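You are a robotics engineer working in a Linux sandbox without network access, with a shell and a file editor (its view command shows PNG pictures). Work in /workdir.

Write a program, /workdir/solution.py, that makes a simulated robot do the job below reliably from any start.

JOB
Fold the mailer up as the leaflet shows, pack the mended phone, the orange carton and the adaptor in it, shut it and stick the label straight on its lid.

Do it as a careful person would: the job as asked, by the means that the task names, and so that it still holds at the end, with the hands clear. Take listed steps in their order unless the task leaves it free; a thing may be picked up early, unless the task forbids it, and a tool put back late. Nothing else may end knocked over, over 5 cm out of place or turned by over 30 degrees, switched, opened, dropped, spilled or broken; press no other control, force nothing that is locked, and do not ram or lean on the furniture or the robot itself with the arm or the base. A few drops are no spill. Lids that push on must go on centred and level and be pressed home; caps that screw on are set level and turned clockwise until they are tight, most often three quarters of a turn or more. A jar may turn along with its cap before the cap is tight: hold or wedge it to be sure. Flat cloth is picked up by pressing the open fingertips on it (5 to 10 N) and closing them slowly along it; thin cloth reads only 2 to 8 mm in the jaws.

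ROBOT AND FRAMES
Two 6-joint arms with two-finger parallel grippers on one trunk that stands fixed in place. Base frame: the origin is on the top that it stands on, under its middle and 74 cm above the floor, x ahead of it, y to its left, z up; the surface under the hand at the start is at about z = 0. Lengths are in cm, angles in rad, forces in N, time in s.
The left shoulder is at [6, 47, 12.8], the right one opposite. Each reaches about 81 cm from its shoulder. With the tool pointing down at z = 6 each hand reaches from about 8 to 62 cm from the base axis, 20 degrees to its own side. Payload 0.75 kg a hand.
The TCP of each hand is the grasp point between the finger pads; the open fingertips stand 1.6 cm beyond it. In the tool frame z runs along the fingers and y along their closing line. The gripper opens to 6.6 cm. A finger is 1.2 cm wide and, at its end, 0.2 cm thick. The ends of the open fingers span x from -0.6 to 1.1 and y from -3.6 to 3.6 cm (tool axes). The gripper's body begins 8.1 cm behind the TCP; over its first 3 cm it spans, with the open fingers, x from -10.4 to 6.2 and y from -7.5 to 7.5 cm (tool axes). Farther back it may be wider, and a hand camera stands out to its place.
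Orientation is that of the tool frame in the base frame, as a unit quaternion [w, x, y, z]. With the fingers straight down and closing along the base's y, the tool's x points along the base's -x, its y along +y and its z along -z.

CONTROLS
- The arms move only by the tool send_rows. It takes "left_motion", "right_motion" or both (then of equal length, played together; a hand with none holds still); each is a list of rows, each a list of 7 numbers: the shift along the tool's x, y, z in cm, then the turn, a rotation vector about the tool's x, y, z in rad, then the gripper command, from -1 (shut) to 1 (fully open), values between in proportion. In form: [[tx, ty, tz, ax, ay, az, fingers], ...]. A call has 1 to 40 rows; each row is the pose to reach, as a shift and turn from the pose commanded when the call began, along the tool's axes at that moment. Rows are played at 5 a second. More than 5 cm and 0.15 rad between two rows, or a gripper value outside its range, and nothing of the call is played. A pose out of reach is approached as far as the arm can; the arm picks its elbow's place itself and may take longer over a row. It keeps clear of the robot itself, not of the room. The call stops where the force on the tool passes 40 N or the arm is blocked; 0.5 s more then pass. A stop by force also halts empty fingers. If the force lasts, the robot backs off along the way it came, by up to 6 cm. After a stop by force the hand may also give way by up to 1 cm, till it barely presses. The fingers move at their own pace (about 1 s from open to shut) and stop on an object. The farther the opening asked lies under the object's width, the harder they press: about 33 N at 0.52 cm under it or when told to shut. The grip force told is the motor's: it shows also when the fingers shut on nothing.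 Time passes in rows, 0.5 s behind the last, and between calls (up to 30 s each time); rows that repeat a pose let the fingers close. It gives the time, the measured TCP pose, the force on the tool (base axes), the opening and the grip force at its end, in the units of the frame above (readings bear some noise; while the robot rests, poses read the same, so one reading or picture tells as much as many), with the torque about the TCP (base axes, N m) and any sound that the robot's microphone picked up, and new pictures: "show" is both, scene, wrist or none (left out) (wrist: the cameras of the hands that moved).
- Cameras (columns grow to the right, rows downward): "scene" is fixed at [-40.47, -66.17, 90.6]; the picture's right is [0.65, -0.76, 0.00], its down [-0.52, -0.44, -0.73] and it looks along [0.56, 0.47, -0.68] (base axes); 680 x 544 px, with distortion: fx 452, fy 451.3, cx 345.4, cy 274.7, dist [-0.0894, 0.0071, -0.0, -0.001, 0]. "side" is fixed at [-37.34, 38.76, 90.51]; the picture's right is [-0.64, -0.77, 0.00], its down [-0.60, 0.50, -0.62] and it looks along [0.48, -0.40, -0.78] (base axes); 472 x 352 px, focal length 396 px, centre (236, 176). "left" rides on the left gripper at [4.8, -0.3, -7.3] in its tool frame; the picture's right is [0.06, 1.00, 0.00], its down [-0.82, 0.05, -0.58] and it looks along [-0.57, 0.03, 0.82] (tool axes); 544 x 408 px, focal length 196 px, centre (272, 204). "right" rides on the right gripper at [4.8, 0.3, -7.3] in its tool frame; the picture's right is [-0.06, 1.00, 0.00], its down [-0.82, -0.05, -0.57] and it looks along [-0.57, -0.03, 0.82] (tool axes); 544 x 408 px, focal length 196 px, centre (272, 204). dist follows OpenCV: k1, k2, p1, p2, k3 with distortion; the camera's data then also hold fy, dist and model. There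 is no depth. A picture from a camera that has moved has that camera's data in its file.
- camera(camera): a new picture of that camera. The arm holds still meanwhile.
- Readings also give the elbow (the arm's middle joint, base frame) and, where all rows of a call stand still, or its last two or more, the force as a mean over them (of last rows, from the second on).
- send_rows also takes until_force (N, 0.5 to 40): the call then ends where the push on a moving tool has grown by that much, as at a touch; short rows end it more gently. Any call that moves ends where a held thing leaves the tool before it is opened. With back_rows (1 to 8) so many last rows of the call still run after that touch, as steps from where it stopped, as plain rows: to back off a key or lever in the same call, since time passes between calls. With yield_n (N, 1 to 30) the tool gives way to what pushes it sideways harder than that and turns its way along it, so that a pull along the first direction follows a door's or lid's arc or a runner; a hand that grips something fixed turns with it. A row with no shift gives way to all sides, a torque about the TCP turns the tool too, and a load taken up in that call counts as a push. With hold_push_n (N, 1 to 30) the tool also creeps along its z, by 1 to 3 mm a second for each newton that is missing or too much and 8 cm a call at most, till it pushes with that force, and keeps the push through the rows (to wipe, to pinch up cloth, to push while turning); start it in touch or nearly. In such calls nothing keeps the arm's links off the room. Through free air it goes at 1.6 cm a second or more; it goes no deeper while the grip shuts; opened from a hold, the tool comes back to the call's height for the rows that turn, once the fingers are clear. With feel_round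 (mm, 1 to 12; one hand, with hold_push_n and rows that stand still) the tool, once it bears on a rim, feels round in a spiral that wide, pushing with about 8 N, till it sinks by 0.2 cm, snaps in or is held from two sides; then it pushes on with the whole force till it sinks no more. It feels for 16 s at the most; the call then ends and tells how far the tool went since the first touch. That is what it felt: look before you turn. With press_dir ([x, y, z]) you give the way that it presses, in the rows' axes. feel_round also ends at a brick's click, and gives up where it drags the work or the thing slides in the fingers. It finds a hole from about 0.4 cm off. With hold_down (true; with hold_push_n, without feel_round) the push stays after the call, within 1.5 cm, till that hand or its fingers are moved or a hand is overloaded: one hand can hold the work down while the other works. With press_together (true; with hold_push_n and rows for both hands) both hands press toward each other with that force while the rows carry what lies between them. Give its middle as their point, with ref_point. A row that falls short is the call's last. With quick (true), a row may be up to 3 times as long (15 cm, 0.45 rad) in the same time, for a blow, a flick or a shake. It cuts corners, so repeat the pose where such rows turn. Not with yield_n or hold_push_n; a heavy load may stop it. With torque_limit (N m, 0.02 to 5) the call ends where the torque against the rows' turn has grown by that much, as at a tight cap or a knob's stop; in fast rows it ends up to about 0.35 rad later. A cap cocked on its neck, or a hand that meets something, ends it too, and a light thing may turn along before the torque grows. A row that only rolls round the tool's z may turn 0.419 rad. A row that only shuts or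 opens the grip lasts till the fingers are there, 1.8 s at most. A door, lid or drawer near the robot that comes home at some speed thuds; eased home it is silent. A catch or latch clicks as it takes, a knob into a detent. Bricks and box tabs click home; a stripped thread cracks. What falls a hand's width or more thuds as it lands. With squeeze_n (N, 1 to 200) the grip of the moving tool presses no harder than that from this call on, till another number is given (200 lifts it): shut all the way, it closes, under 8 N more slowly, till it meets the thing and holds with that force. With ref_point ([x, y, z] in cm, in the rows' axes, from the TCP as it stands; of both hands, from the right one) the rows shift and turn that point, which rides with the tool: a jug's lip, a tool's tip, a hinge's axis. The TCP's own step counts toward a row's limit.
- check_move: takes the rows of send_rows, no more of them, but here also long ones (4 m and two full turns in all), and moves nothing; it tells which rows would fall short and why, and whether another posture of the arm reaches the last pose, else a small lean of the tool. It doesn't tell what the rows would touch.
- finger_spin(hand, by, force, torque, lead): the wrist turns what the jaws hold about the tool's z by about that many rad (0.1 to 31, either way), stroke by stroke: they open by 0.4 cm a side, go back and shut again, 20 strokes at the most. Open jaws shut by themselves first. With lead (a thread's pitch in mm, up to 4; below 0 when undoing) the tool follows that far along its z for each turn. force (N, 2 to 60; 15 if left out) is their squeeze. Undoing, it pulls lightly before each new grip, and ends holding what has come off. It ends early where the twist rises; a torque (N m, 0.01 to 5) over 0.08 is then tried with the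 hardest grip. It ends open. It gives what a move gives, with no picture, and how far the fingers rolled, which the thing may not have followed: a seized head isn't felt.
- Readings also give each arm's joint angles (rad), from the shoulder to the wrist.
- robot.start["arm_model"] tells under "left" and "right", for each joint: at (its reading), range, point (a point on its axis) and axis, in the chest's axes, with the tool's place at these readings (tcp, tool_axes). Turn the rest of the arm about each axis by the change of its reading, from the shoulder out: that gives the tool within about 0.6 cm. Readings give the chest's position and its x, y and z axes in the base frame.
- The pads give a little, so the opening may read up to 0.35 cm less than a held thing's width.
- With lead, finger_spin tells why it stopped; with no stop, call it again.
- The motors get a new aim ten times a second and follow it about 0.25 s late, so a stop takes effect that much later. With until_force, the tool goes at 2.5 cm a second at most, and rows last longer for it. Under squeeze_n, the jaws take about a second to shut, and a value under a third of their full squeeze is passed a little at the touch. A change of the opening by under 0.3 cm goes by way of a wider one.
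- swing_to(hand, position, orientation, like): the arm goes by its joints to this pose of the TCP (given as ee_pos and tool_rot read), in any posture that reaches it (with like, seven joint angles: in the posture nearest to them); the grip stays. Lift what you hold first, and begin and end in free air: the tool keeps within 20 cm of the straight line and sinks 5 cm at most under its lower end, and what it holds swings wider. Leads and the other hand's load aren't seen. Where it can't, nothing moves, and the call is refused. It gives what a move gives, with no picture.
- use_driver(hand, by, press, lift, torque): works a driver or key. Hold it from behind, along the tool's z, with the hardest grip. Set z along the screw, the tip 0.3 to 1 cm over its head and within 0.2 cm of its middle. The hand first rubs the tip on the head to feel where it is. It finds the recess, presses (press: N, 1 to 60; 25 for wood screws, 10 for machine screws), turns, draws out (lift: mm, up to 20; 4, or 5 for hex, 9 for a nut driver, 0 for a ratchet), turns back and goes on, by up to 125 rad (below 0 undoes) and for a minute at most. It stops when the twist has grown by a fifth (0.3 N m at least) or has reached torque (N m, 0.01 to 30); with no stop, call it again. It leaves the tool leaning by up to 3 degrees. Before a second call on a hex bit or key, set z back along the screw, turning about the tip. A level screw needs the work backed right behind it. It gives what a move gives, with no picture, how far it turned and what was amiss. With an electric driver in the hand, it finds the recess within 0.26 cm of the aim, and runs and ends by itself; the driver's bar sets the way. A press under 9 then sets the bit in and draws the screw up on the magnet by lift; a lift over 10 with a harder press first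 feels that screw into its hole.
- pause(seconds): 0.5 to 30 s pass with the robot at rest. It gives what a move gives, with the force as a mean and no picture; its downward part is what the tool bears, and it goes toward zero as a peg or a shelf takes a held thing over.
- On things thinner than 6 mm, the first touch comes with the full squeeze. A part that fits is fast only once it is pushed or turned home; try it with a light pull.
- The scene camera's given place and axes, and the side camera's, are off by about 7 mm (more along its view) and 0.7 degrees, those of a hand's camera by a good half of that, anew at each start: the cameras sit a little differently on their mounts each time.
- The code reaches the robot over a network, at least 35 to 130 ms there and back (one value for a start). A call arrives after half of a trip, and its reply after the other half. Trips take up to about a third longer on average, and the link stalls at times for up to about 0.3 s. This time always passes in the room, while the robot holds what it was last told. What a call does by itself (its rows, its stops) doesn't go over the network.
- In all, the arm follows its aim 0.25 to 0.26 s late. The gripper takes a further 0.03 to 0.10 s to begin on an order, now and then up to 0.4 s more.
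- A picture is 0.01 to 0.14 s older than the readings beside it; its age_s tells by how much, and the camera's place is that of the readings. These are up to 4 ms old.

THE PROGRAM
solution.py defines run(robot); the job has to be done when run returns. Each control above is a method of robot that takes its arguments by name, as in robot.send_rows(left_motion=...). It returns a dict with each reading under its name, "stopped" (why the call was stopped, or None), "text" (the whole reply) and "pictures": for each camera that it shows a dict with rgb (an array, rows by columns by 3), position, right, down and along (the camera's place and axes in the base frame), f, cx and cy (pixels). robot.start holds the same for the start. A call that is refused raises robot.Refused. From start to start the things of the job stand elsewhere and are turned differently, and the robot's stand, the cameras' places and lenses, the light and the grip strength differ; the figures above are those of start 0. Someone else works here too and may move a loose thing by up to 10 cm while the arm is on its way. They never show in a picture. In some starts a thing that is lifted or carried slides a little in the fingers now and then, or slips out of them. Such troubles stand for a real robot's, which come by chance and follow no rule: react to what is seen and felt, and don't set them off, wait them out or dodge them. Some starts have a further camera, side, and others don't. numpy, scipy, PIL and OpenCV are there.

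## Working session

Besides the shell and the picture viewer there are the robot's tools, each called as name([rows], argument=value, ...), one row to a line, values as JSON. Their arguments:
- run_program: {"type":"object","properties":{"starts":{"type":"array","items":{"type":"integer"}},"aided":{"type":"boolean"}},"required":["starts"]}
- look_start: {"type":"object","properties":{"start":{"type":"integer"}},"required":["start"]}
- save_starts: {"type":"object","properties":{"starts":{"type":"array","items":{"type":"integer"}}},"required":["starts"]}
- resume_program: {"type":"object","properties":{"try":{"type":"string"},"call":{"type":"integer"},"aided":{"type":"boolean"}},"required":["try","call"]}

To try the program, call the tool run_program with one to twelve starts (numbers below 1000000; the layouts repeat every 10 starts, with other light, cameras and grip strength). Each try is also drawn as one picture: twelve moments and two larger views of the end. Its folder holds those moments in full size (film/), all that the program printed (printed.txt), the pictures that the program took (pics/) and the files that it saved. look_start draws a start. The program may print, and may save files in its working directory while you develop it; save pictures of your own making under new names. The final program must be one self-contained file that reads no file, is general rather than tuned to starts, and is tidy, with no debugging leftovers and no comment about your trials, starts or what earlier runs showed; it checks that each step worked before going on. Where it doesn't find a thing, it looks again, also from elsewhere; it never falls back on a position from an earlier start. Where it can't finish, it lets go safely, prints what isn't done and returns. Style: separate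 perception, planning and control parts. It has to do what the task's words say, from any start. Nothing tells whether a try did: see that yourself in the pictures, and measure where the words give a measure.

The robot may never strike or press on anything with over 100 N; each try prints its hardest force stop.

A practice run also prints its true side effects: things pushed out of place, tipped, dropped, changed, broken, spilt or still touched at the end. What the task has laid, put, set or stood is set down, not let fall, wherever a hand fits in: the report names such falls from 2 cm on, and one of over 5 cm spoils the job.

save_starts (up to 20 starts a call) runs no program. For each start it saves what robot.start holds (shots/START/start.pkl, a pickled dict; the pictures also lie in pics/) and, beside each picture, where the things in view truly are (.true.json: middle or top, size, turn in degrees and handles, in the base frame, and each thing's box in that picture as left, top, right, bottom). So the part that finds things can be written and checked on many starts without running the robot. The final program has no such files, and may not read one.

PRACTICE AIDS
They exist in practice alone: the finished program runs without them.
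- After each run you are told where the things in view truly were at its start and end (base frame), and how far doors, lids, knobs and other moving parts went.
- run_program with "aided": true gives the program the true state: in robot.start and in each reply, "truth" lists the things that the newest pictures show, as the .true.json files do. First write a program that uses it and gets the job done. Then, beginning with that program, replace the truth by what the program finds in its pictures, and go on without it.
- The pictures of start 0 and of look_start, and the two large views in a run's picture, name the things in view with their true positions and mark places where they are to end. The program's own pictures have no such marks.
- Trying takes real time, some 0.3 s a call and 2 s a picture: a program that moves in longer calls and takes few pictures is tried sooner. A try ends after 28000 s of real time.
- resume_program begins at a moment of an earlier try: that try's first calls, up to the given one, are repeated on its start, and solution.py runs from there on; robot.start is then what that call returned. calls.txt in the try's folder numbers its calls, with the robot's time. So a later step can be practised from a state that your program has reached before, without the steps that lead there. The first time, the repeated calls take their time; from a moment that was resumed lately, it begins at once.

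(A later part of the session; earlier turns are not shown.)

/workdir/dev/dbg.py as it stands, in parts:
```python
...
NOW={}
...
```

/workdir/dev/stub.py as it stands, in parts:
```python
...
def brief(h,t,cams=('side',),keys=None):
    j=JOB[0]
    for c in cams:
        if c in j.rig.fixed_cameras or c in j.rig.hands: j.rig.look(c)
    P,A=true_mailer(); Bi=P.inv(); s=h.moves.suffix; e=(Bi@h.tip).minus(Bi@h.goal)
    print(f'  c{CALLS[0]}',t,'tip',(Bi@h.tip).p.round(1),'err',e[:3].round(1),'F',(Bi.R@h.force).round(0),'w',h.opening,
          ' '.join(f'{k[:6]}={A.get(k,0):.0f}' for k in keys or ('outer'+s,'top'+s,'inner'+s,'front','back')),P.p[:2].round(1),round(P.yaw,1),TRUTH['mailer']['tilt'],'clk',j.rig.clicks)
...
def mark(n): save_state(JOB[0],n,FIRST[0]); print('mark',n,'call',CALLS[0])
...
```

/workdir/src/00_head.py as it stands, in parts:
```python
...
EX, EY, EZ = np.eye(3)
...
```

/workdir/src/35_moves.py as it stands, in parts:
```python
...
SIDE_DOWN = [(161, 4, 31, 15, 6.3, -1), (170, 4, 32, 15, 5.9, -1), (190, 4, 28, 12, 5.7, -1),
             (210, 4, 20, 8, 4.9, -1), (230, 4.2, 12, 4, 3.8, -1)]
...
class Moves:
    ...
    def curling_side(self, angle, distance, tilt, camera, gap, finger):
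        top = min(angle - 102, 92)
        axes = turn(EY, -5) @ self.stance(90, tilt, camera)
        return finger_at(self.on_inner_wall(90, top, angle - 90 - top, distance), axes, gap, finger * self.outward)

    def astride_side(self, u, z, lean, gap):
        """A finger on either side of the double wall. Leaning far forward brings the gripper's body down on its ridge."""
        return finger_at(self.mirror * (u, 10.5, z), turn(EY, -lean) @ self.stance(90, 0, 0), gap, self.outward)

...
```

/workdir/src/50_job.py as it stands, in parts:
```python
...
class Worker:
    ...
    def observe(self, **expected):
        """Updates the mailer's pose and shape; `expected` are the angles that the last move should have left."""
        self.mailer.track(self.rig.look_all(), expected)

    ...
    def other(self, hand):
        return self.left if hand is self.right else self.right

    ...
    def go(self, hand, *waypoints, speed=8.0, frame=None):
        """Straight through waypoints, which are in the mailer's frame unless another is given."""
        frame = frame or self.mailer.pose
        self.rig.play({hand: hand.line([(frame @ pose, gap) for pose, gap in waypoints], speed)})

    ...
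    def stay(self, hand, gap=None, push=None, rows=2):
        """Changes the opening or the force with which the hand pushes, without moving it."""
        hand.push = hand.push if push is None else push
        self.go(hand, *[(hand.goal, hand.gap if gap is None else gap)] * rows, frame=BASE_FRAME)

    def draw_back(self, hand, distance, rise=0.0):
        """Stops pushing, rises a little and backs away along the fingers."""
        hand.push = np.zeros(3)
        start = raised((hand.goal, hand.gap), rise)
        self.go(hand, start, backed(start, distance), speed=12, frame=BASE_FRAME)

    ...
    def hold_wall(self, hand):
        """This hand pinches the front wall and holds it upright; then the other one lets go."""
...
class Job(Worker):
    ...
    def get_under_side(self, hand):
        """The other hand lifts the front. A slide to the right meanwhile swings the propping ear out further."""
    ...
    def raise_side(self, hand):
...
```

```bash
cd /workdir && cat dev/stub.py mkj.sh show.py off.py; cat dev/x3.py; cat runs/085_start5/printed.txt | tail -50
```

```text
# ---------------- development harness ----------------
import pickle, time, os, sys, traceback, copy
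np.set_printoptions(precision=2, suppress=True, linewidth=200)
TRUTH={}; T0=time.time(); CALLS=[0]; NOW={}; CLOCK=[0]; SEEN={}
SHORT={'mailer lid':'lid','mailer tuck flap':'tuck','mailer back wall':'back','mailer front wall':'front'}
for _s,_n in(('left','L'),('right','R')):
    for _a,_b in(('lid wing','wing'),('back ear','backear'),('front ear','frontear'),('inner wall','inner'),('outer wall','outer'),('wall top','top')): SHORT[f'mailer {_s} {_a}']=_b+_n
LONG={'phone':'mended phone','carton':'orange carton','adaptor':'adaptor'}
def _note(reply):
    CLOCK[0]=reply.get('clock',CLOCK[0])
    odd=[l for l in reply['text'].split('\n') if l and not l.startswith(('taken','clock','left_','right_','chest','left joints allow','right joints allow','stops so far'))]
    if odd and CALLS[0]: print('   >> call',CALLS[0],' | '.join(odd)[:90])
    for t in reply.get('truth') or []:
        TRUTH[t['name']]=t; SEEN[t['name']]=CALLS[0]
        if 'now' in t: NOW[SHORT[t['name']]]=t['now']
class Spy:
    def __init__(s,r): s._r=r; s.start=r.start; s.Refused=r.Refused
    def __getattr__(s,n):
        f=getattr(s._r,n)
        def g(**kw):
            r=f(**kw); CALLS[0]+=1; _note(r); return r
        return g
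def true_mailer():
    t=TRUTH['mailer']; tilt=t['tilt']; yaw=t['yaw']+90; c=vec(*t['centre'])
    base=float(np.degrees(np.arcsin(np.clip((c[2]-.15)/6.15,0,1)))) if tilt>2 else 0
    return flat_pose(*(c[:2]-6.15*(1-cosd(base))*vec(cosd(yaw),sind(yaw))),yaw),{**NOW,'base':base}
def true_item(n): t=TRUTH[LONG[n]]; return Block.standing(*t['centre'][:2],t['yaw']+90,ITEMS[n])
def true_label():
    t=TRUTH['label']; F=flat_pose(*t['centre'][:2],t['yaw']+90,7.5)
    return F@Pose((-(4.5-t['size'][1]/2),0,0)) if t['size'][1]<8.5 else F
def fmt(a): return ' '.join(f'{k}={v:.0f}' for k,v in a.items() if abs(v)>1.5)
def plain(o):
    if isinstance(o,Pose): return ('@Pose',o.p,o.R)
    if isinstance(o,Block): return ('@Block',plain(o.pose),o.size)
    if isinstance(o,Hand): return ('@Hand',o.name)
    if isinstance(o,View): return ('@View',dict(name=o.name,png=cv2.imencode('.png',o.rgb)[1],pose=plain(o.pose),focal=o.focal,centre=o.centre,dist=o.dist,joints=o.joints,opening=o.opening,arms=o.arms))
    if isinstance(o,dict): return {k:plain(v) for k,v in o.items()}
    if isinstance(o,(list,tuple,set)): return type(o)(plain(v) for v in o)
    return o
def unplain(o,hands=None):
    if isinstance(o,tuple) and o and isinstance(o[0],str) and o[0][0]=='@':
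        if o[0]=='@Pose': return Pose(o[1],o[2])
        if o[0]=='@Block': return Block(unplain(o[1]),o[2])
        if o[0]=='@Hand': return hands[o[1]]
        d=o[1]; P=unplain(d['pose'])
        v=View(dict(rgb=cv2.imdecode(d['png'],1),position=P.p,right=P.R[:,0],down=P.R[:,1],along=P.R[:,2],f=d['focal'][0],fy=d['focal'][1],cx=d['centre'][0]+.5,cy=d['centre'][1]+.5,dist=d['dist']),d['name'])
        v.joints,v.opening,v.arms=d['joints'],d['opening'],d['arms']; return v
    if isinstance(o,dict): return {k:unplain(v,hands) for k,v in o.items()}
    if isinstance(o,(list,tuple,set)): return type(o)(unplain(v,hands) for v in o)
    return o
JOB=[None]; STEP=['']
def dump(kind,**d):
    j=JOB[0]
    pickle.dump(plain(dict(d,kind=kind,step=STEP[0],truth=dict(TRUTH),now=dict(NOW),age={k:CALLS[0]-c for k,c in SEEN.items()},mailer=dict(j.mailer.__dict__),blocks=j.blocks,
        tips={n:h.tip for n,h in j.rig.hands.items()},values={n:h.model.values for n,h in j.rig.hands.items()})),open(f'obs_{CALLS[0]:04d}_{kind}.pkl','wb'))
def save_state(job,number,first):
    S=dict(number=number,calls=CALLS[0],start=first,now=dict(NOW),truth=dict(TRUTH),seen=dict(SEEN),mailer=job.mailer.__dict__,fixed=job.rig.fixed_cameras,clicks=job.rig.clicks,
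      job={k:v for k,v in job.__dict__.items() if k not in('rig','left','right','mailer','phases')},
      hands={n:dict({k:v for k,v in h.__dict__.items() if k not in('chain','model','moves')},values=h.model.values) for n,h in job.rig.hands.items()})
    pickle.dump(plain(S),open(f'state_{number:02d}.pkl','wb'))
def load_state(robot,path):
    S=pickle.load(open('/workdir/runs/'+path,'rb')); spy=Spy(robot); spy.start=S['start']; job=Job(spy); S=unplain(S,job.rig.hands)
    CALLS[0]=S['calls']; NOW.update(S['now']); TRUTH.update(S['truth']); SEEN.update(S['seen']); job.__dict__.update(S['job']); job.mailer.__dict__.update(S['mailer'])
    job.rig.fixed_cameras,job.rig.clicks=S['fixed'],S['clicks']
    for n,h in job.rig.hands.items(): h.model.values=S['hands'][n].pop('values'); h.__dict__.update(S['hands'][n])
    return job,S['number'],S['start']
RESUME=None; STOP=99; USE_TRUTH={'mailer','items','label'}; MAXFAIL=2
def wrap_perception():
    g=globals()
    for meth in('track','search'):
        def f(self,views,*a,_real=getattr(Mailer,meth,None),_n=meth,**k):
            dump(_n,views=views,args=a); msg=''; r=True
            if _real and 'mailer' not in USE_TRUTH: t=time.time(); r=_real(self,views,*a,**k); msg=f' [{r} {time.time()-t:.1f}s]'
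            if self.pose is None: return r
            if 'mailer' in TRUTH:
                P,A=true_mailer()
                if 'mailer' in USE_TRUTH: self.pose,self.angles=P,A
                else:
                    e=self.pose.minus(P); msg+=f' ERR {e[:2]} {np.degrees(e[5]):.1f} '+' '.join(f'{k}{self.angles.get(k,0)-v:+.0f}' for k,v in A.items() if abs(self.angles.get(k,0)-v)>5)
                print(f'  c{CALLS[0]} {P.p[:2]} {P.yaw:.0f} t{TRUTH["mailer"]["tilt"]}',fmt({k:v for k,v in A.items() if abs(v-LAST.get(k,0))>2.5}),msg); LAST.update({k:v for k,v in A.items() if abs(v-LAST.get(k,0))>2.5})
            else: print(f'  c{CALLS[0]} {self.pose.p[:2]} {self.pose.yaw:.0f}',fmt({k:v for k,v in self.angles.items() if abs(v-LAST.get(k,0))>2.5}),msg); LAST.update({k:v for k,v in self.angles.items() if abs(v-LAST.get(k,0))>2.5})
            return r
        setattr(Mailer,meth,f)
    def item(name,views,*a,_real=g.get('locate_item')):
        dump('item'+name,views=views,args=a)
        if 'items' in USE_TRUTH: return true_item(name) if LONG[name] in TRUTH else None
        r=_real(name,views,*a); t=true_item(name) if LONG[name] in TRUTH else None
        print('  ',name,None if r is None else (r.pose.p.round(1),round(r.pose.yaw)),'' if t is None or r is None else f'ERR {(r.pose.p-t.pose.p)[:2]} {wrap(r.pose.yaw-t.pose.yaw,180):.0f}'); return r
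    def label(views,*a,_real=g.get('locate_label')):
        dump('label',views=views,args=a)
        if 'label' in USE_TRUTH: return true_label() if 'label' in TRUTH else None
        r=_real(views,*a); t=true_label() if 'label' in TRUTH else None
        print('   label',None if r is None else (r.p.round(1),round(r.yaw)),'' if t is None or r is None else f'ERR {(r.p-t.p)[:2]} {wrap(r.yaw-t.yaw):.0f}'); return r
    g['locate_item'],g['locate_label']=item,label
LAST={}
def run(robot):
    wrap_perception()
    if RESUME: job,begin,first=load_state(robot,RESUME)
    else: _note(robot.start); job,begin,first=Job(Spy(robot)),0,robot.start
    JOB[0]=job; steps=job.steps(); FIRST[0]=first
    for number,step in list(enumerate(steps))[begin:STOP]:
        save_state(job,number,first); STEP[0]=step[0]; print(f'## {number} {step[0][:26]} c{CALLS[0]} {CLOCK[0]:.0f}s')
        try: job.attempt(*step,tries=MAXFAIL)
        except Failed as e: print('GIVEN UP',e); break
        except Exception: traceback.print_exc(file=sys.stdout); return
    else:
        save_state(job,number+1,first); print('END call',CALLS[0])
        if STOP>len(steps): job.stand_back(False)
    for n in list(LONG.values())+['label']:
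        if n in TRUTH and job.mailer.pose: t=TRUTH[n]; print(n,(job.mailer.pose.inv()@vec(*t['centre'])).round(1),round(wrap(t['yaw']-job.mailer.pose.yaw,180)),t['tilt'],t['foot_top_z'],end='; ')

def brief(h,t,cams=('side',),keys=None):
    j=JOB[0]
    for c in cams:
        if c in j.rig.fixed_cameras or c in j.rig.hands: j.rig.look(c)
    P,A=true_mailer(); Bi=P.inv(); s=h.moves.suffix; e=(Bi@h.tip).minus(Bi@h.goal)
    print(f'  c{CALLS[0]}',t,'tip',(Bi@h.tip).p.round(1),'err',e[:3].round(1),'F',(Bi.R@h.force).round(0),'w',h.opening,
          ' '.join(f'{k[:6]}={A.get(k,0):.0f}' for k in keys or ('outer'+s,'top'+s,'inner'+s,'front','back')),P.p[:2].round(1),round(P.yaw,1),TRUTH['mailer']['tilt'],'clk',j.rig.clicks)
FIRST=[None]
def mark(n): save_state(JOB[0],n,FIRST[0]); print('mark',n,'call',CALLS[0])
EXP=None
_run=run
def run(robot):
    if not EXP: return _run(robot)
    wrap_perception(); job,begin,FIRST[0]=load_state(robot,RESUME); JOB[0]=job
    try: EXP(job)
    except Exception: traceback.print_exc(file=sys.stdout)
#!/bin/sh
# usage: ./mkj.sh 'python statements'   (development build)
cd /workdir; cat src/[0-5]*.py dev/stub.py > solution.py; printf '%s\n' "$1" >> solution.py; python3 -m pyflakes solution.py 2>/dev/null; python3 -c "exec(open('solution.py').read())"
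import sys,pickle,cv2,numpy as np
# usage: show.py run cams scale calls...
run,cams,scale=sys.argv[1],sys.argv[2].split(','),float(sys.argv[3])
import glob
rows=[]
for c in sys.argv[4:]:
    f=sorted(glob.glob(f'/workdir/runs/{run}/obs_{int(c):04d}_*.pkl'))[0]; d=pickle.load(open(f,'rb'))
    ims=[]
    for v in d['views']:
        if v[1]['name'] in cams:
            im=cv2.imdecode(v[1]['png'],1)[...,::-1]
            if v[1]['name']=='scene': im=im[120:390,230:590]
            if v[1]['name']=='side': im=im[30:240,80:360]
            im=cv2.resize(im,(int(544*scale),int(408*scale)),interpolation=cv2.INTER_CUBIC if im.shape[1]<544*scale else cv2.INTER_AREA).copy(); cv2.putText(im,f'{c} {v[1]["name"]}',(4,14),0,.5,(0,255,255),1); ims.append(im)
    rows.append(np.hstack(ims))
w=max(r.shape[1] for r in rows)
cv2.imwrite('/workdir/pics/a.png',np.vstack([np.pad(r,((0,0),(0,w-r.shape[1]),(0,0))) for r in rows]))
import glob,pickle,json,time
exec(''.join(open(f).read() for f in sorted(glob.glob('/workdir/src/[0-5]*.py'))))
np.set_printoptions(precision=2, suppress=True, linewidth=200)
START=pickle.load(open('/workdir/shots/2/start.pkl','rb'))
HH={n:Hand(START,n) for n in HANDS}
NAMES={'mended phone':'phone','orange carton':'carton','adaptor':'adaptor'}
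def truth_of(s):
    T={}
    for k in (s%10,s%10+10):
        for f in glob.glob(f'/workdir/shots/{k}/pics/*.true.json'):
            for t in json.load(open(f))['things']: T.setdefault(t['name'],t)
    return T
def layout(s):
    T=truth_of(s); m=T['mailer']; l=T['label']; F=flat_pose(*l['centre'][:2],l['yaw']+90)
    return flat_pose(*m['centre'][:2],m['yaw']+90),{v:Block.standing(*T[k]['centre'][:2],T[k]['yaw']+90,ITEMS[v]) for k,v in NAMES.items()},F
def gp(room,balls,n=3,but=('table',)):
    g=room.gaps(balls); return ' '.join(f'{k} {g[k]:.1f}' for k in sorted((k for k in g if k not in but),key=g.get)[:n])
def EXP(self):
        hand, moves = self.left, self.left.moves
        K=('back','lid','backearL','backearR','front'); C=('side','scene')
        R=self.mailer.pose.R
        self.go(hand, moves.behind_back_wall(145,6.5,1,45,36)); brief(hand,'145',C,K)
        self.stay(hand,push=R@vec(-5,0,-12),rows=3); brief(hand,12,C,K)
        self.draw_back(self.right, 8, 0.5); brief(hand,'gone',C,K)
        self.park(self.right)
        for f,a in ((22,150),(30,155)):
            hand.push=R@vec(-.3,0,-1)*f
            self.go(hand, *[moves.behind_back_wall(a,6.5,1,45,36)]*3); brief(hand,f,C,K)
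        self.rig.wait(20); brief(hand,'dwell',C,K)
        hand.push=np.zeros(3); self.observe()
        self.go(hand, *[moves.behind_back_wall(*row) for row in BACK_WALL_RELEASE])
        self.go(hand, (hand.goal.shifted(self.mailer.pose.R @ vec(3, 14, 4)), 0), speed=12, frame=BASE_FRAME); brief(hand,'rest',C,K)
## 6 prop the back wall c144 0s
  c154 [26.6 -3.5] 2 t0 back=68 wingL=7 front=86 
  c159 [25.3 -3.2] 0 t1  
  c165 [25.2 -3.1] -1 t0  
  c174 [25.  -3.2] -2 t0 back=92 backearR=-59 
## 7 turn the left back ear in c174 232s
  c190 [25.  -3.3] -2 t0 back=83 backearL=57 
  c199 [25.  -3.3] -2 t1 backearL=94 
## 8 turn the left front ear in c199 276s
  c209 [25.3 -3.7] -4 t1 frontearL=95 
## 9 roll the left side over c209 292s
  c220 [24.7 -4.9] -3 t0 innerL=5 topL=5 topR=5 
  c225 [24.7 -4.9] -3 t0 front=92 
  c232 [24.6 -4.9] -2 t0 outerL=91 innerL=11 topL=48 front=86 
   >> call 233 stopped in row 15 (left hand): the held thing left the tool; the commanded pose is now the
  c238 [25.7 -5. ] -5 t2 innerL=62 topL=85 
  c247 [24.6 -4.5] -1 t2 backearL=88 outerL=51 innerL=58 topL=47 frontearL=90 
roll the left side over: not yet as it should be.
  c255 [24.6 -4.5] -1 t2 back=77 backearR=-54 
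  c266 [23.65 -3.81] 2 t5 back=73 backearR=-49 base=19 
  c271 [25.1 -3.4] 4 t2 backearR=-37 front=91 
  c278 [24.8 -3.1] 7 t1 outerL=14 innerL=66 topL=50 front=88 
  c283 [25.  -3.2] 5 t1 innerL=62 topL=48 frontearL=95 
  c292 [25.  -3.3] 5 t1 innerL=57 
roll the left side over: not yet as it should be.
   >> call 294 left hand out of reach, approached as far as the arm can: row 4 (row 4: the arm would meet
While standing back: a move ended early: out of reach.
  c300 [25.  -3.3] 5 t1 backearR=-41 
GIVEN UP 2 tries did not do it
mended phone [-16.3  28.3   0.8] -74 0 [0.0, 1.6]; orange carton [ 1.8 35.6  0.8] 67 0 [0.0, 1.6]; adaptor [10.8 40.5  1.1] 65 0 [0.0, 2.1]; label [ -1.  -33.6   7.5] 79 0 [7.4, 7.6]; 
```

```bash
cd /workdir && python3 show.py 085_start5 side,scene,left,right 0.9 232 238 247 && cat dev/x1.py dev/x2.py | head -60
```

```text
def EXP(self):
        hand=self.left
        moves, holder, s = hand.moves, self.other(hand), hand.moves.suffix
        K=('outerL','topL','innerL','front','back','backearR'); C=('side','scene','right')
        self.hold_wall(holder)
        self.travel(hand, moves.under_side(29, 4))
        self.stay(holder, push=np.zeros(3), rows=1)
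        grip = self.mailer.pose.inv() @ holder.tip
        def H(*d): return grip.shifted(vec(*d)),0
        self.go(holder, H(0,2,0)); brief(holder,'left',C,K)
        self.go(holder, H(.5,2,3.2)); brief(holder,'up',C,K)
        self.go(holder, H(-.5,-.5,3.2)); brief(holder,'right',C,K)
        self.go(hand, moves.under_side(26, 0.3), moves.under_side(23.5, 0.3))
        self.go(holder, H(-1,-.5,0))
        self.stay(holder, push=-10 * EZ); brief(holder,'down',C,K)
        self.observe()
        lean = 88 if self.clicked else 95
        self.lean_wall(lean)
        self.observe(front=min(lean, 92))
        self.go(hand, *[moves.raising_side(*row) for row in SIDE_UP])
        self.go(hand, *[moves.curling_side(*row) for row in SIDE_OVER], speed=6)
        self.lean_wall(89)
        self.observe()
        self.go(hand, *[moves.curling_side(*row) for row in SIDE_DOWN], moves.astride_side(2.5, 3.5), speed=5); brief(hand,'astride',C,K)
        mark(53)
        C=('side',)
        def R(u,z,a,g): return Pose((u,10.5-g/2,z),turn(EY,-a)@moves.stance(90,0,0)),g
        self.go(hand,R(0,2.5,12,3),R(3.6,3,42,3),speed=5); brief(hand,'lean',C,K)
        self.go(hand,R(3.6,3,42,2),R(3.6,3,42,1.05),R(3.6,3,42,1.05),speed=4); brief(hand,'shut',C,K)
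        self.go(hand,R(3.6,2,42,1.05),speed=3); brief(hand,'low',C,K)
        for f in (12,22):
            self.stay(hand,push=-f*EZ,rows=3); brief(hand,f,C,K)
        self.stay(hand,push=0*EZ,gap=3,rows=2); brief(hand,'open',C,K)
        self.draw_back(hand,9,1); brief(hand,'gone',C,K)
def EXP(self):
        hand=self.left
        moves, holder, s = hand.moves, self.other(hand), hand.moves.suffix
        C=('side',)
        def R(u,z,a,g): return Pose((u,10,z),turn(EY,-a)@moves.stance(90,0,0)),g
        self.lean_wall(84); self.observe()
        for row in SIDE_DOWN[2:]:
            self.go(hand, moves.curling_side(*row), speed=5); brief(hand,row[0],C)
        self.go(hand, moves.astride_side(2.8, 3.5), speed=5); brief(hand,'astride',C); mark(53)
        self.go(hand, moves.astride_side(2.8, 2.2), moves.astride_side(2.8, 1), speed=4); brief(hand,'1',C)
        self.rig.call('send_rows',left_motion=[[0,0,0,0,0,0,-1]]*4,squeeze_n=15); hand.gap=0; brief(hand,'sq15',C)
        for z in (2,1.2,.4,-.4,-1):
            self.go(hand,opened(moves.astride_side(z, 1),0),speed=3); brief(hand,f'z {z}',C)
            if hand.force[2]>30 or hand.tip.p[2]<.7: break
        self.rig.call('send_rows',left_motion=[[0,0,0,0,0,0,-1]]*1,squeeze_n=200)
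        self.go(hand,(self.mailer.pose.inv()@hand.tip,2)); brief(hand,'ease',C)
        self.go(hand,R(0,3,10,2),R(3.6,3.5,42,2),speed=4); brief(hand,'lean',C)
        self.go(hand,R(3.6,3.5,42,1.05),R(3.6,3.5,42,1.05),speed=4); brief(hand,'shut',C)
        for z in (2.8,2.1,1.4,.7,0):
            self.go(hand,R(3.6,z,42,1.05),speed=3); brief(hand,f'z {z}',C)
            if hand.force[2]>25: break
        self.rig.look_all()
```

View /workdir/pics/a.png

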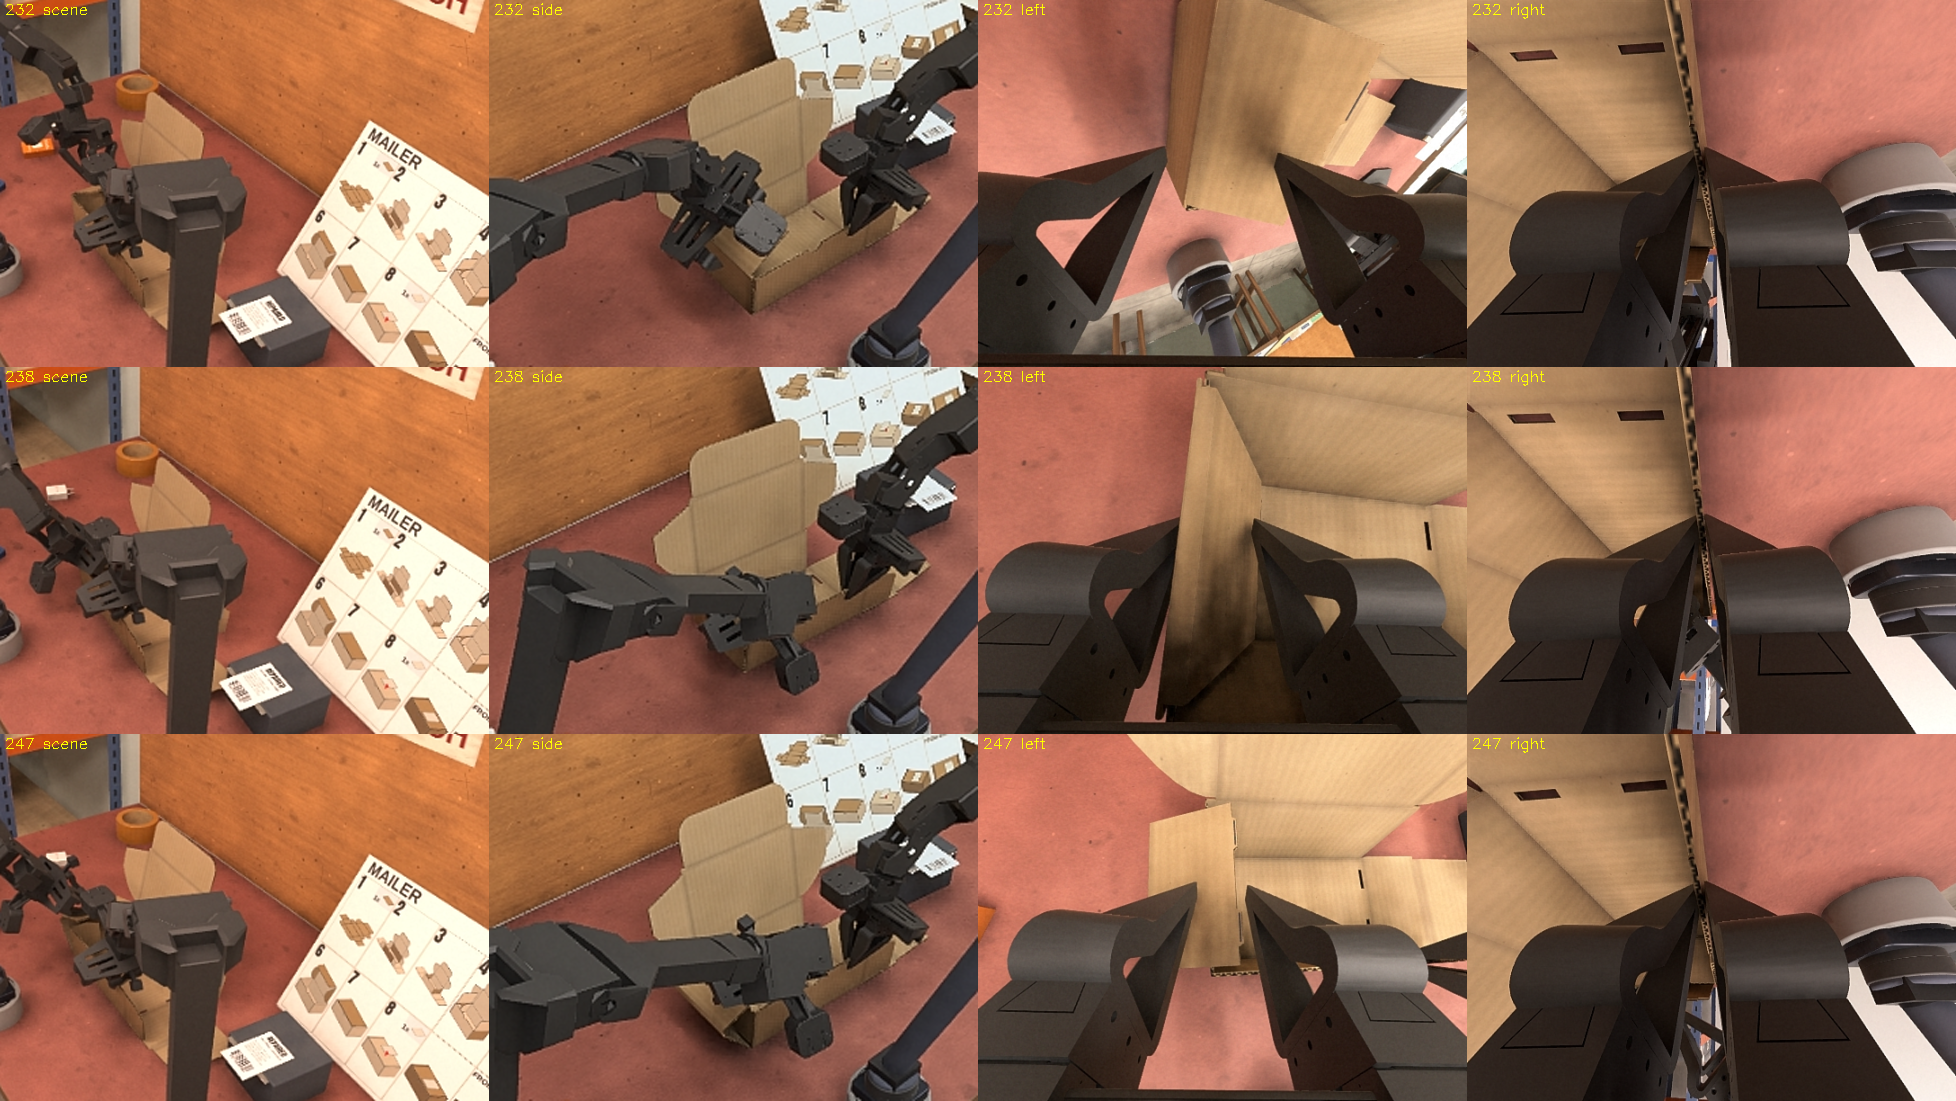

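```bash
cd /workdir && cat > dev/x1.py <<'E'
def EXP(self):
        hand=self.left
        moves, holder, s = hand.moves, self.other(hand), hand.moves.suffix
        K=('outerL','topL','innerL','front','back','backearR'); C=('side','scene')
        self.hold_wall(holder); self.get_under_side(hand); self.raise_side(hand)
        mark(52)
        self.go(hand, *[moves.curling_side(*row) for row in SIDE_DOWN], moves.astride_side(-1.2, 2.5, 5, 3.6), speed=5); brief(hand,'astride',C,K)
        mark(53)
        self.go(hand,moves.astride_side(3, 3.2, 45, 3.6),speed=5); brief(hand,'lean',C,K)
        self.observe()
        for gap in (2.2,1.6,1.1,1.1):
            self.go(hand,moves.astride_side(3, 3.2, 45, gap),speed=3); brief(hand,gap,C,K)
        self.go(hand,moves.astride_side(3, 2.2, 45, 1.1), speed=3); brief(hand,'low',C,K)
        hand.push_depth = 10
        for f in (12,24):
            self.stay(hand,push=-f*EZ,rows=3); brief(hand,f,C,K)
        self.observe()
        hand.push_depth = 0
        self.stay(hand,push=0*EZ,gap=3,rows=2); brief(hand,'open',C,K)
E
./mkj.sh "RESUME='085_start5/state_09.pkl'
$(cat dev/x1.py)"
```

```text
(no output)
```

resume_program(try="085_start5", call=209, aided=true)

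```text
start 5: the program ran to its end; ended at 328 s after 61 calls; force stops 0; side effects: send box front is still touched; send box left roll is still touched; picture: runs/086_start5/film.png
truly, at the start (base frame, cm): mailer middle [16.9, -6.4, 0.2], turned -104.0 degrees; mended phone middle [6.3, 23.5, 0.8], turned -69.0 degrees; mailer inside top [17.2, -6.5, 0.3], turned -104.0 degrees; orange carton middle [23.7, 32.3, 0.8], turned -108.0 degrees; adaptor middle [29.1, 22.3, 1.1], turned -113.0 degrees; label middle [26.9, -36.3, 7.5], turned -99.0 degrees; mailer lid middle [35.5, -11.1, 0.2], turned to -0.0 degrees (shut 90.0, open 0.0); mailer back wall middle [26.3, -8.8, 0.2], turned to -0.0 degrees (shut 90.0, open 0.0); mailer left lid wing middle [38.4, 0.5, 0.2], turned to 0.0 degrees (shut 90.0, open 0.0); mailer tuck flap middle [44.4, -13.3, 0.2], turned to -0.0 degrees (shut 90.0, open 0.0); mailer left back ear middle [29.2, 3.6, 0.2], turned to 0.0 degrees (shut 90.0, open 0.0); mailer right lid wing middle [32.7, -22.6, 0.2], turned to 0.0 degrees (shut 90.0, open 0.0); mailer right back ear middle [23.1, -21.1, 0.2], turned to 0.0 degrees (shut 90.0, open 0.0); mailer left outer wall middle [20.2, 7.0, 0.2], turned to 0.0 degrees (shut 90.0, open 0.0); mailer left inner wall middle [22.0, 14.5, 0.2], turned to 0.0 degrees (shut 90.0, open 0.0); mailer left wall top middle [21.1, 10.8, 0.2], turned to 0.0 degrees (shut 90.0, open 0.0)
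truly, at the end (base frame, cm): mailer middle [24.7, -4.9, 0.2], turned -92.0 degrees; mended phone middle [6.3, 23.5, 0.8], turned -69.0 degrees; mailer inside top [25.1, -5.0, 0.3], turned -92.0 degrees; orange carton middle [23.7, 32.3, 0.8], turned -108.0 degrees; adaptor middle [32.2, 38.0, 1.1], turned -110.0 degrees; label middle [26.9, -36.4, 7.5], turned -98.0 degrees; mailer left inner wall middle [25.1, 4.5, 4.0], turned to 106.3 degrees (shut 90.0, open 0.0); mailer left outer wall middle [25.1, 5.4, 3.7], turned to 90.2 degrees (shut 90.0, open 0.0); mailer left back ear middle [28.9, 4.9, 3.9], turned to 89.9 degrees (shut 90.0, open 0.0); mailer left wall top middle [25.1, 5.0, 7.4], turned to 69.5 degrees (shut 90.0, open 0.0); mailer left front ear middle [21.4, 5.2, 3.8], turned to 89.9 degrees (shut 90.0, open 0.0); mailer right front ear middle [17.7, -17.5, 3.6], turned to -0.3 degrees (shut 90.0, open 0.0); mailer front wall middle [18.2, -4.7, 3.7], turned to 84.7 degrees (shut 90.0, open 0.0); mailer back wall middle [31.2, -5.2, 3.7], turned to 83.6 degrees (shut 90.0, open 0.0); mailer left lid wing middle [32.4, 6.6, 13.2], turned to 6.8 degrees (shut 90.0, open 0.0); mailer right outer wall middle [24.2, -18.8, 0.2], turned to 1.2 degrees (shut 90.0, open 0.0)
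truly, parts that move: mailer lid turns from 90 (shut) to 0 (open) degrees: -0 at the start, -0.1 to -0 on the way, 0 at the end; mailer back wall turns from 90 (shut) to 0 (open) degrees: -0 at the start, -0 to 91.8 on the way, 83.6 at the end; mailer left lid wing turns from 90 (shut) to 0 (open) degrees: 0 at the start, 0 to 7 on the way, 6.8 at the end; mailer tuck flap turns from 90 (shut) to 0 (open) degrees: -0 at the start, -0 to -0 on the way, -0 at the end; mailer left back ear turns from 90 (shut) to 0 (open) degrees: 0 at the start, -1.3 to 169 on the way, 89.9 at the end; mailer right lid wing turns from 90 (shut) to 0 (open) degrees: 0 at the start, 0 to 0.1 on the way, 0.1 at the end; mailer right back ear turns from 90 (shut) to 0 (open) degrees: 0 at the start, -100.6 to 0.7 on the way, -61.6 at the end; mailer left outer wall turns from 90 (shut) to 0 (open) degrees: 0 at the start, -2.5 to 90.6 on the way, 90.2 at the end
  c220 [24.7 -4.9] -3 t0 back=84 wingL=7 backearL=94 backearR=-62 outerL=3 innerL=4 topL=4 topR=5 front=84 frontearL=95 
  c225 [24.7 -4.9] -3 t0 front=92 
  c232 [24.7 -4.9] -2 t0 outerL=91 innerL=10 topL=47 front=86 
mark 52 call 232
  c235 astride tip [-1.   8.7  2.8] err [ 0.2 -0.   0.3] F [-4. 13.  2.] w 3.63 outerL=91 topL=87 innerL=62 front=85 back=84 backea=-62 [24.7 -4.9] -2.0 0 clk 0
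mark 53 call 235
  c238 lean tip [2.4 8.7 3.1] err [-0.6 -0.  -0.2] F [-1. -1.  2.] w 3.63 outerL=90 topL=90 innerL=59 front=85 back=84 backea=-62 [24.7 -4.9] -2.0 0 clk 0
  c242 [24.7 -4.9] -2 t0 innerL=59 topL=90 
  c245 2.2 tip [2.8 9.4 3. ] err [-0.2 -0.  -0.2] F [  0. -12.  -5.] w 2.22 outerL=90 topL=91 innerL=73 front=85 back=84 backea=-62 [24.7 -4.9] -2.0 0 clk 0
  c248 1.6 tip [2.7 9.6 3.2] err [-0.3 -0.1 -0. ] F [  0. -13.  -6.] w 1.76 outerL=89 topL=79 innerL=90 front=85 back=84 backea=-62 [24.7 -4.9] -2.0 0 clk 0
  c251 1.1 tip [2.8 9.9 3.2] err [-0.2 -0.1  0. ] F [ -0. -13.  -3.] w 1.33 outerL=90 topL=72 innerL=103 front=85 back=84 backea=-62 [24.7 -5. ] -2.0 0 clk 0
  c254 1.1 tip [2.8 9.8 3.2] err [-0.2 -0.1  0. ] F [-1. -8. -6.] w 1.33 outerL=90 topL=72 innerL=103 front=85 back=84 backea=-62 [24.7 -4.9] -2.0 0 clk 0
  c257 low tip [2.9 9.9 2.9] err [-0.1 -0.2  0.7] F [-5.  2. 13.] w 1.36 outerL=90 topL=70 innerL=104 front=85 back=84 backea=-62 [24.7 -5. ] -2.0 0 clk 0
  c260 12 tip [ 2.7 10.   2.2] err [-0.3 -0.1  0. ] F [ 1. -1. 22.] w 1.29 outerL=90 topL=70 innerL=105 front=85 back=84 backea=-62 [24.7 -5. ] -2.0 0 clk 0
  c263 24 tip [2.4 9.9 1.9] err [-0.6 -0.1 -0.3] F [ 6. -6. 38.] w 1.33 outerL=90 topL=70 innerL=106 front=85 back=84 backea=-62 [24.7 -4.9] -2.0 0 clk 0
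  c267 [24.7 -4.9] -2 t0 backearL=90 innerL=106 topL=70 frontearL=90 
  c270 open tip [2.8 9.7 2.4] err [-0.2 -0.2  0.2] F [-1.  1.  8.] w 3.0 outerL=90 topL=70 innerL=106 front=85 back=84 backea=-62 [24.7 -4.9] -2.0 0 clk 0
```

```bash
cd /workdir && cat > dev/x1.py <<'E'
def EXP(self):
        hand=self.left
        moves, holder, s = hand.moves, self.other(hand), hand.moves.suffix
        K=('outerL','topL','innerL','front','back'); C=('side',)
        def brief2(t):
            brief(hand,t,C,K); print('      sum',round(NOW['outerL']+NOW['topL']+NOW['innerL'],1),NOW['topL'],NOW['backearL'],NOW['frontearL'])
        self.go(hand,moves.astride_side(3, 3.3, 42, 3.6),speed=5); brief2('lean')
        for gap in (2.2,1.1,0.8,0,0):
            self.go(hand,moves.astride_side(3, 3.1, 42, 1.1)[:1]+(gap,),speed=3); brief2(gap)
        self.go(hand,*[moves.astride_side(3, 3.1, 42, 1.05)]*2,speed=3); brief2('ease')
        self.go(hand,moves.astride_side(3, 2.2, 42, 1.05), speed=3); brief2('low')
        hand.push_depth = 10
        for f in (12,24):
            self.stay(hand,push=-f*EZ,rows=3); brief2(f)
        self.observe()
        hand.push_depth = 0
        self.stay(hand,push=0*EZ,gap=3,rows=2); brief2('open')
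        self.draw_back(hand,9,1); brief2('gone')
E
./mkj.sh "RESUME='086_start5/state_53.pkl'
$(cat dev/x1.py)"
```

```text
(no output)
```

resume_program(try="086_start5", call=235, aided=true)

```text
start 5: the program ran to its end; ended at 334 s after 29 calls; force stops 0; side effects: send box front is still touched; picture: runs/087_start5/film.png
truly, at the start (base frame, cm): mailer middle [16.9, -6.4, 0.2], turned -104.0 degrees; mended phone middle [6.3, 23.5, 0.8], turned -69.0 degrees; mailer inside top [17.2, -6.5, 0.3], turned -104.0 degrees; orange carton middle [23.7, 32.3, 0.8], turned -108.0 degrees; adaptor middle [29.1, 22.3, 1.1], turned -113.0 degrees; label middle [26.9, -36.3, 7.5], turned -99.0 degrees; mailer lid middle [35.5, -11.1, 0.2], turned to -0.0 degrees (shut 90.0, open 0.0); mailer back wall middle [26.3, -8.8, 0.2], turned to -0.0 degrees (shut 90.0, open 0.0); mailer left lid wing middle [38.4, 0.5, 0.2], turned to 0.0 degrees (shut 90.0, open 0.0); mailer tuck flap middle [44.4, -13.3, 0.2], turned to -0.0 degrees (shut 90.0, open 0.0); mailer left back ear middle [29.2, 3.6, 0.2], turned to 0.0 degrees (shut 90.0, open 0.0); mailer right lid wing middle [32.7, -22.6, 0.2], turned to 0.0 degrees (shut 90.0, open 0.0); mailer right back ear middle [23.1, -21.1, 0.2], turned to 0.0 degrees (shut 90.0, open 0.0); mailer left outer wall middle [20.2, 7.0, 0.2], turned to 0.0 degrees (shut 90.0, open 0.0); mailer left inner wall middle [22.0, 14.5, 0.2], turned to 0.0 degrees (shut 90.0, open 0.0); mailer left wall top middle [21.1, 10.8, 0.2], turned to 0.0 degrees (shut 90.0, open 0.0)
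truly, at the end (base frame, cm): mailer middle [24.8, -4.8, 0.2], turned -91.0 degrees; mended phone middle [6.3, 23.5, 0.8], turned -69.0 degrees; mailer inside top [25.2, -4.8, 0.3], turned -91.0 degrees; orange carton middle [23.7, 32.3, 0.8], turned -108.0 degrees; adaptor middle [32.2, 38.0, 1.1], turned -110.0 degrees; label middle [26.9, -36.4, 7.5], turned -98.0 degrees; mailer left wall top middle [24.9, 5.2, 7.4], turned to 69.5 degrees (shut 90.0, open 0.0); mailer right front ear middle [18.0, -17.5, 3.6], turned to -0.3 degrees (shut 90.0, open 0.0); mailer front wall middle [18.3, -4.7, 3.7], turned to 85.0 degrees (shut 90.0, open 0.0); mailer left front ear middle [21.3, 5.3, 3.8], turned to 89.6 degrees (shut 90.0, open 0.0); mailer left inner wall middle [24.9, 4.8, 4.0], turned to 108.9 degrees (shut 90.0, open 0.0); mailer left outer wall middle [25.0, 5.5, 3.7], turned to 89.8 degrees (shut 90.0, open 0.0); mailer left back ear middle [28.8, 5.1, 3.9], turned to 89.6 degrees (shut 90.0, open 0.0); mailer left lid wing middle [32.4, 6.9, 13.2], turned to 6.8 degrees (shut 90.0, open 0.0); mailer right outer wall middle [24.5, -18.7, 0.2], turned to 0.3 degrees (shut 90.0, open 0.0); mailer right wall top middle [24.4, -22.6, 0.3], turned to 1.1 degrees (shut 90.0, open 0.0)
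truly, parts that move: mailer lid turns from 90 (shut) to 0 (open) degrees: -0 at the start, -0 to -0 on the way, 0 at the end; mailer back wall turns from 90 (shut) to 0 (open) degrees: -0 at the start, -0 to 84.5 on the way, 83 at the end; mailer left lid wing turns from 90 (shut) to 0 (open) degrees: 0 at the start, 0 to 6.8 on the way, 6.8 at the end; mailer tuck flap turns from 90 (shut) to 0 (open) degrees: -0 at the start, -0 to -0 on the way, -0 at the end; mailer left back ear turns from 90 (shut) to 0 (open) degrees: 0 at the start, 0 to 94 on the way, 89.6 at the end; mailer right lid wing turns from 90 (shut) to 0 (open) degrees: 0 at the start, 0 to 0 on the way, 0 at the end; mailer right back ear turns from 90 (shut) to 0 (open) degrees: 0 at the start, 0 to 0 on the way, 0 at the end; mailer left outer wall turns from 90 (shut) to 0 (open) degrees: 0 at the start, -2.5 to 90.6 on the way, 89.8 at the end
  c237 lean tip [2.2 8.7 3.1] err [-0.8 -0.  -0.2] F [-2.  2.  3.] w 3.67 outerL=90 topL=90 innerL=58 front=85 back=84 [24.7 -4.9] -2.0 0 clk 0
      sum 238.8 90.0 92.0 93.3
  c239 2.2 tip [2.7 9.6 3.3] err [-0.3 -0.4  0.2] F [  1. -13.  -6.] w 2.26 outerL=89 topL=91 innerL=73 front=85 back=84 [24.7 -4.9] -2.0 0 clk 0
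      sum 253.6 91.2 89.5 89.4
  c241 1.1 tip [2.7 9.6 3.3] err [-0.3 -0.3  0.2] F [  0. -10.  -1.] w 1.79 outerL=90 topL=82 innerL=85 front=85 back=84 [24.7 -4.9] -2.0 0 clk 0
      sum 257.0 82.4 90.0 89.6
  c243 0.8 tip [2.7 9.6 3.3] err [-0.3 -0.3  0.2] F [ 0. -9. -1.] w 1.76 outerL=90 topL=81 innerL=86 front=85 back=84 [24.7 -4.9] -2.0 0 clk 0
      sum 257.5 81.4 90.0 89.6
  c245 0 tip [2.7 9.6 3.3] err [-0.3 -0.3  0.2] F [-0. -9.  1.] w 1.76 outerL=90 topL=80 innerL=88 front=85 back=84 [24.7 -4.9] -2.0 0 clk 0
      sum 257.8 80.5 90.0 89.6
  c247 0 tip [ 2.8 10.   3.4] err [-0.2  0.1  0.3] F [-4. -3.  1.] w 0.86 outerL=90 topL=70 innerL=110 front=85 back=84 [24.7 -4.9] -2.0 0 clk 0
      sum 270.3 69.5 90.0 90.0
  c249 ease tip [ 3.1 10.1  3.4] err [0.1 0.1 0.3] F [ 0. -1. -2.] w 1.09 outerL=90 topL=69 innerL=110 front=85 back=84 [24.7 -4.9] -2.0 0 clk 0
      sum 268.8 69.3 89.6 89.6
  c251 low tip [3.2 9.9 2.6] err [ 0.2 -0.   0.4] F [-2. -0. 10.] w 1.13 outerL=90 topL=69 innerL=108 front=85 back=84 [24.7 -4.9] -2.0 0 clk 0
      sum 267.1 69.0 89.7 89.7
   >> call 252 stopped in row 3 (left hand): the held thing left the tool; the commanded pose is now the 
  c254 12 tip [ 2.7 10.1  1.8] err [-0.3  0.1 -0.4] F [ 4. -8. 11.] w 1.09 outerL=90 topL=70 innerL=109 front=85 back=84 [24.7 -4.9] -2.0 0 clk 0
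      sum 268.3 69.5 89.6 89.6
  c256 24 tip [ 2.5 10.1  1.5] err [-0.6  0.3 -0.7] F [ 7. -8. 26.] w 1.17 outerL=90 topL=70 innerL=109 front=85 back=84 [24.8 -4.8] -1.0 0 clk 0
      sum 268.2 69.6 89.6 89.6
  c260 [24.8 -4.8] -1 t0 back=84 wingL=7 backearL=90 backearR=-62 outerL=90 innerL=109 topL=70 topR=5 front=85 frontearL=90 
  c262 open tip [3.1 9.6 2.4] err [ 0.  -0.2  0.2] F [0. 1. 2.] w 2.96 outerL=90 topL=70 innerL=109 front=85 back=83 [24.8 -4.8] -1.0 0 clk 0
      sum 268.3 69.5 89.6 89.6
  c264 gone tip [-3.1  9.7 10.4] err [-0.1 -0.3  0.5] F [ 0. -1. -6.] w 2.96 outerL=90 topL=70 innerL=109 front=85 back=83 [24.8 -4.8] -1.0 0 clk 0
      sum 268.2 69.5 89.6 89.6
```

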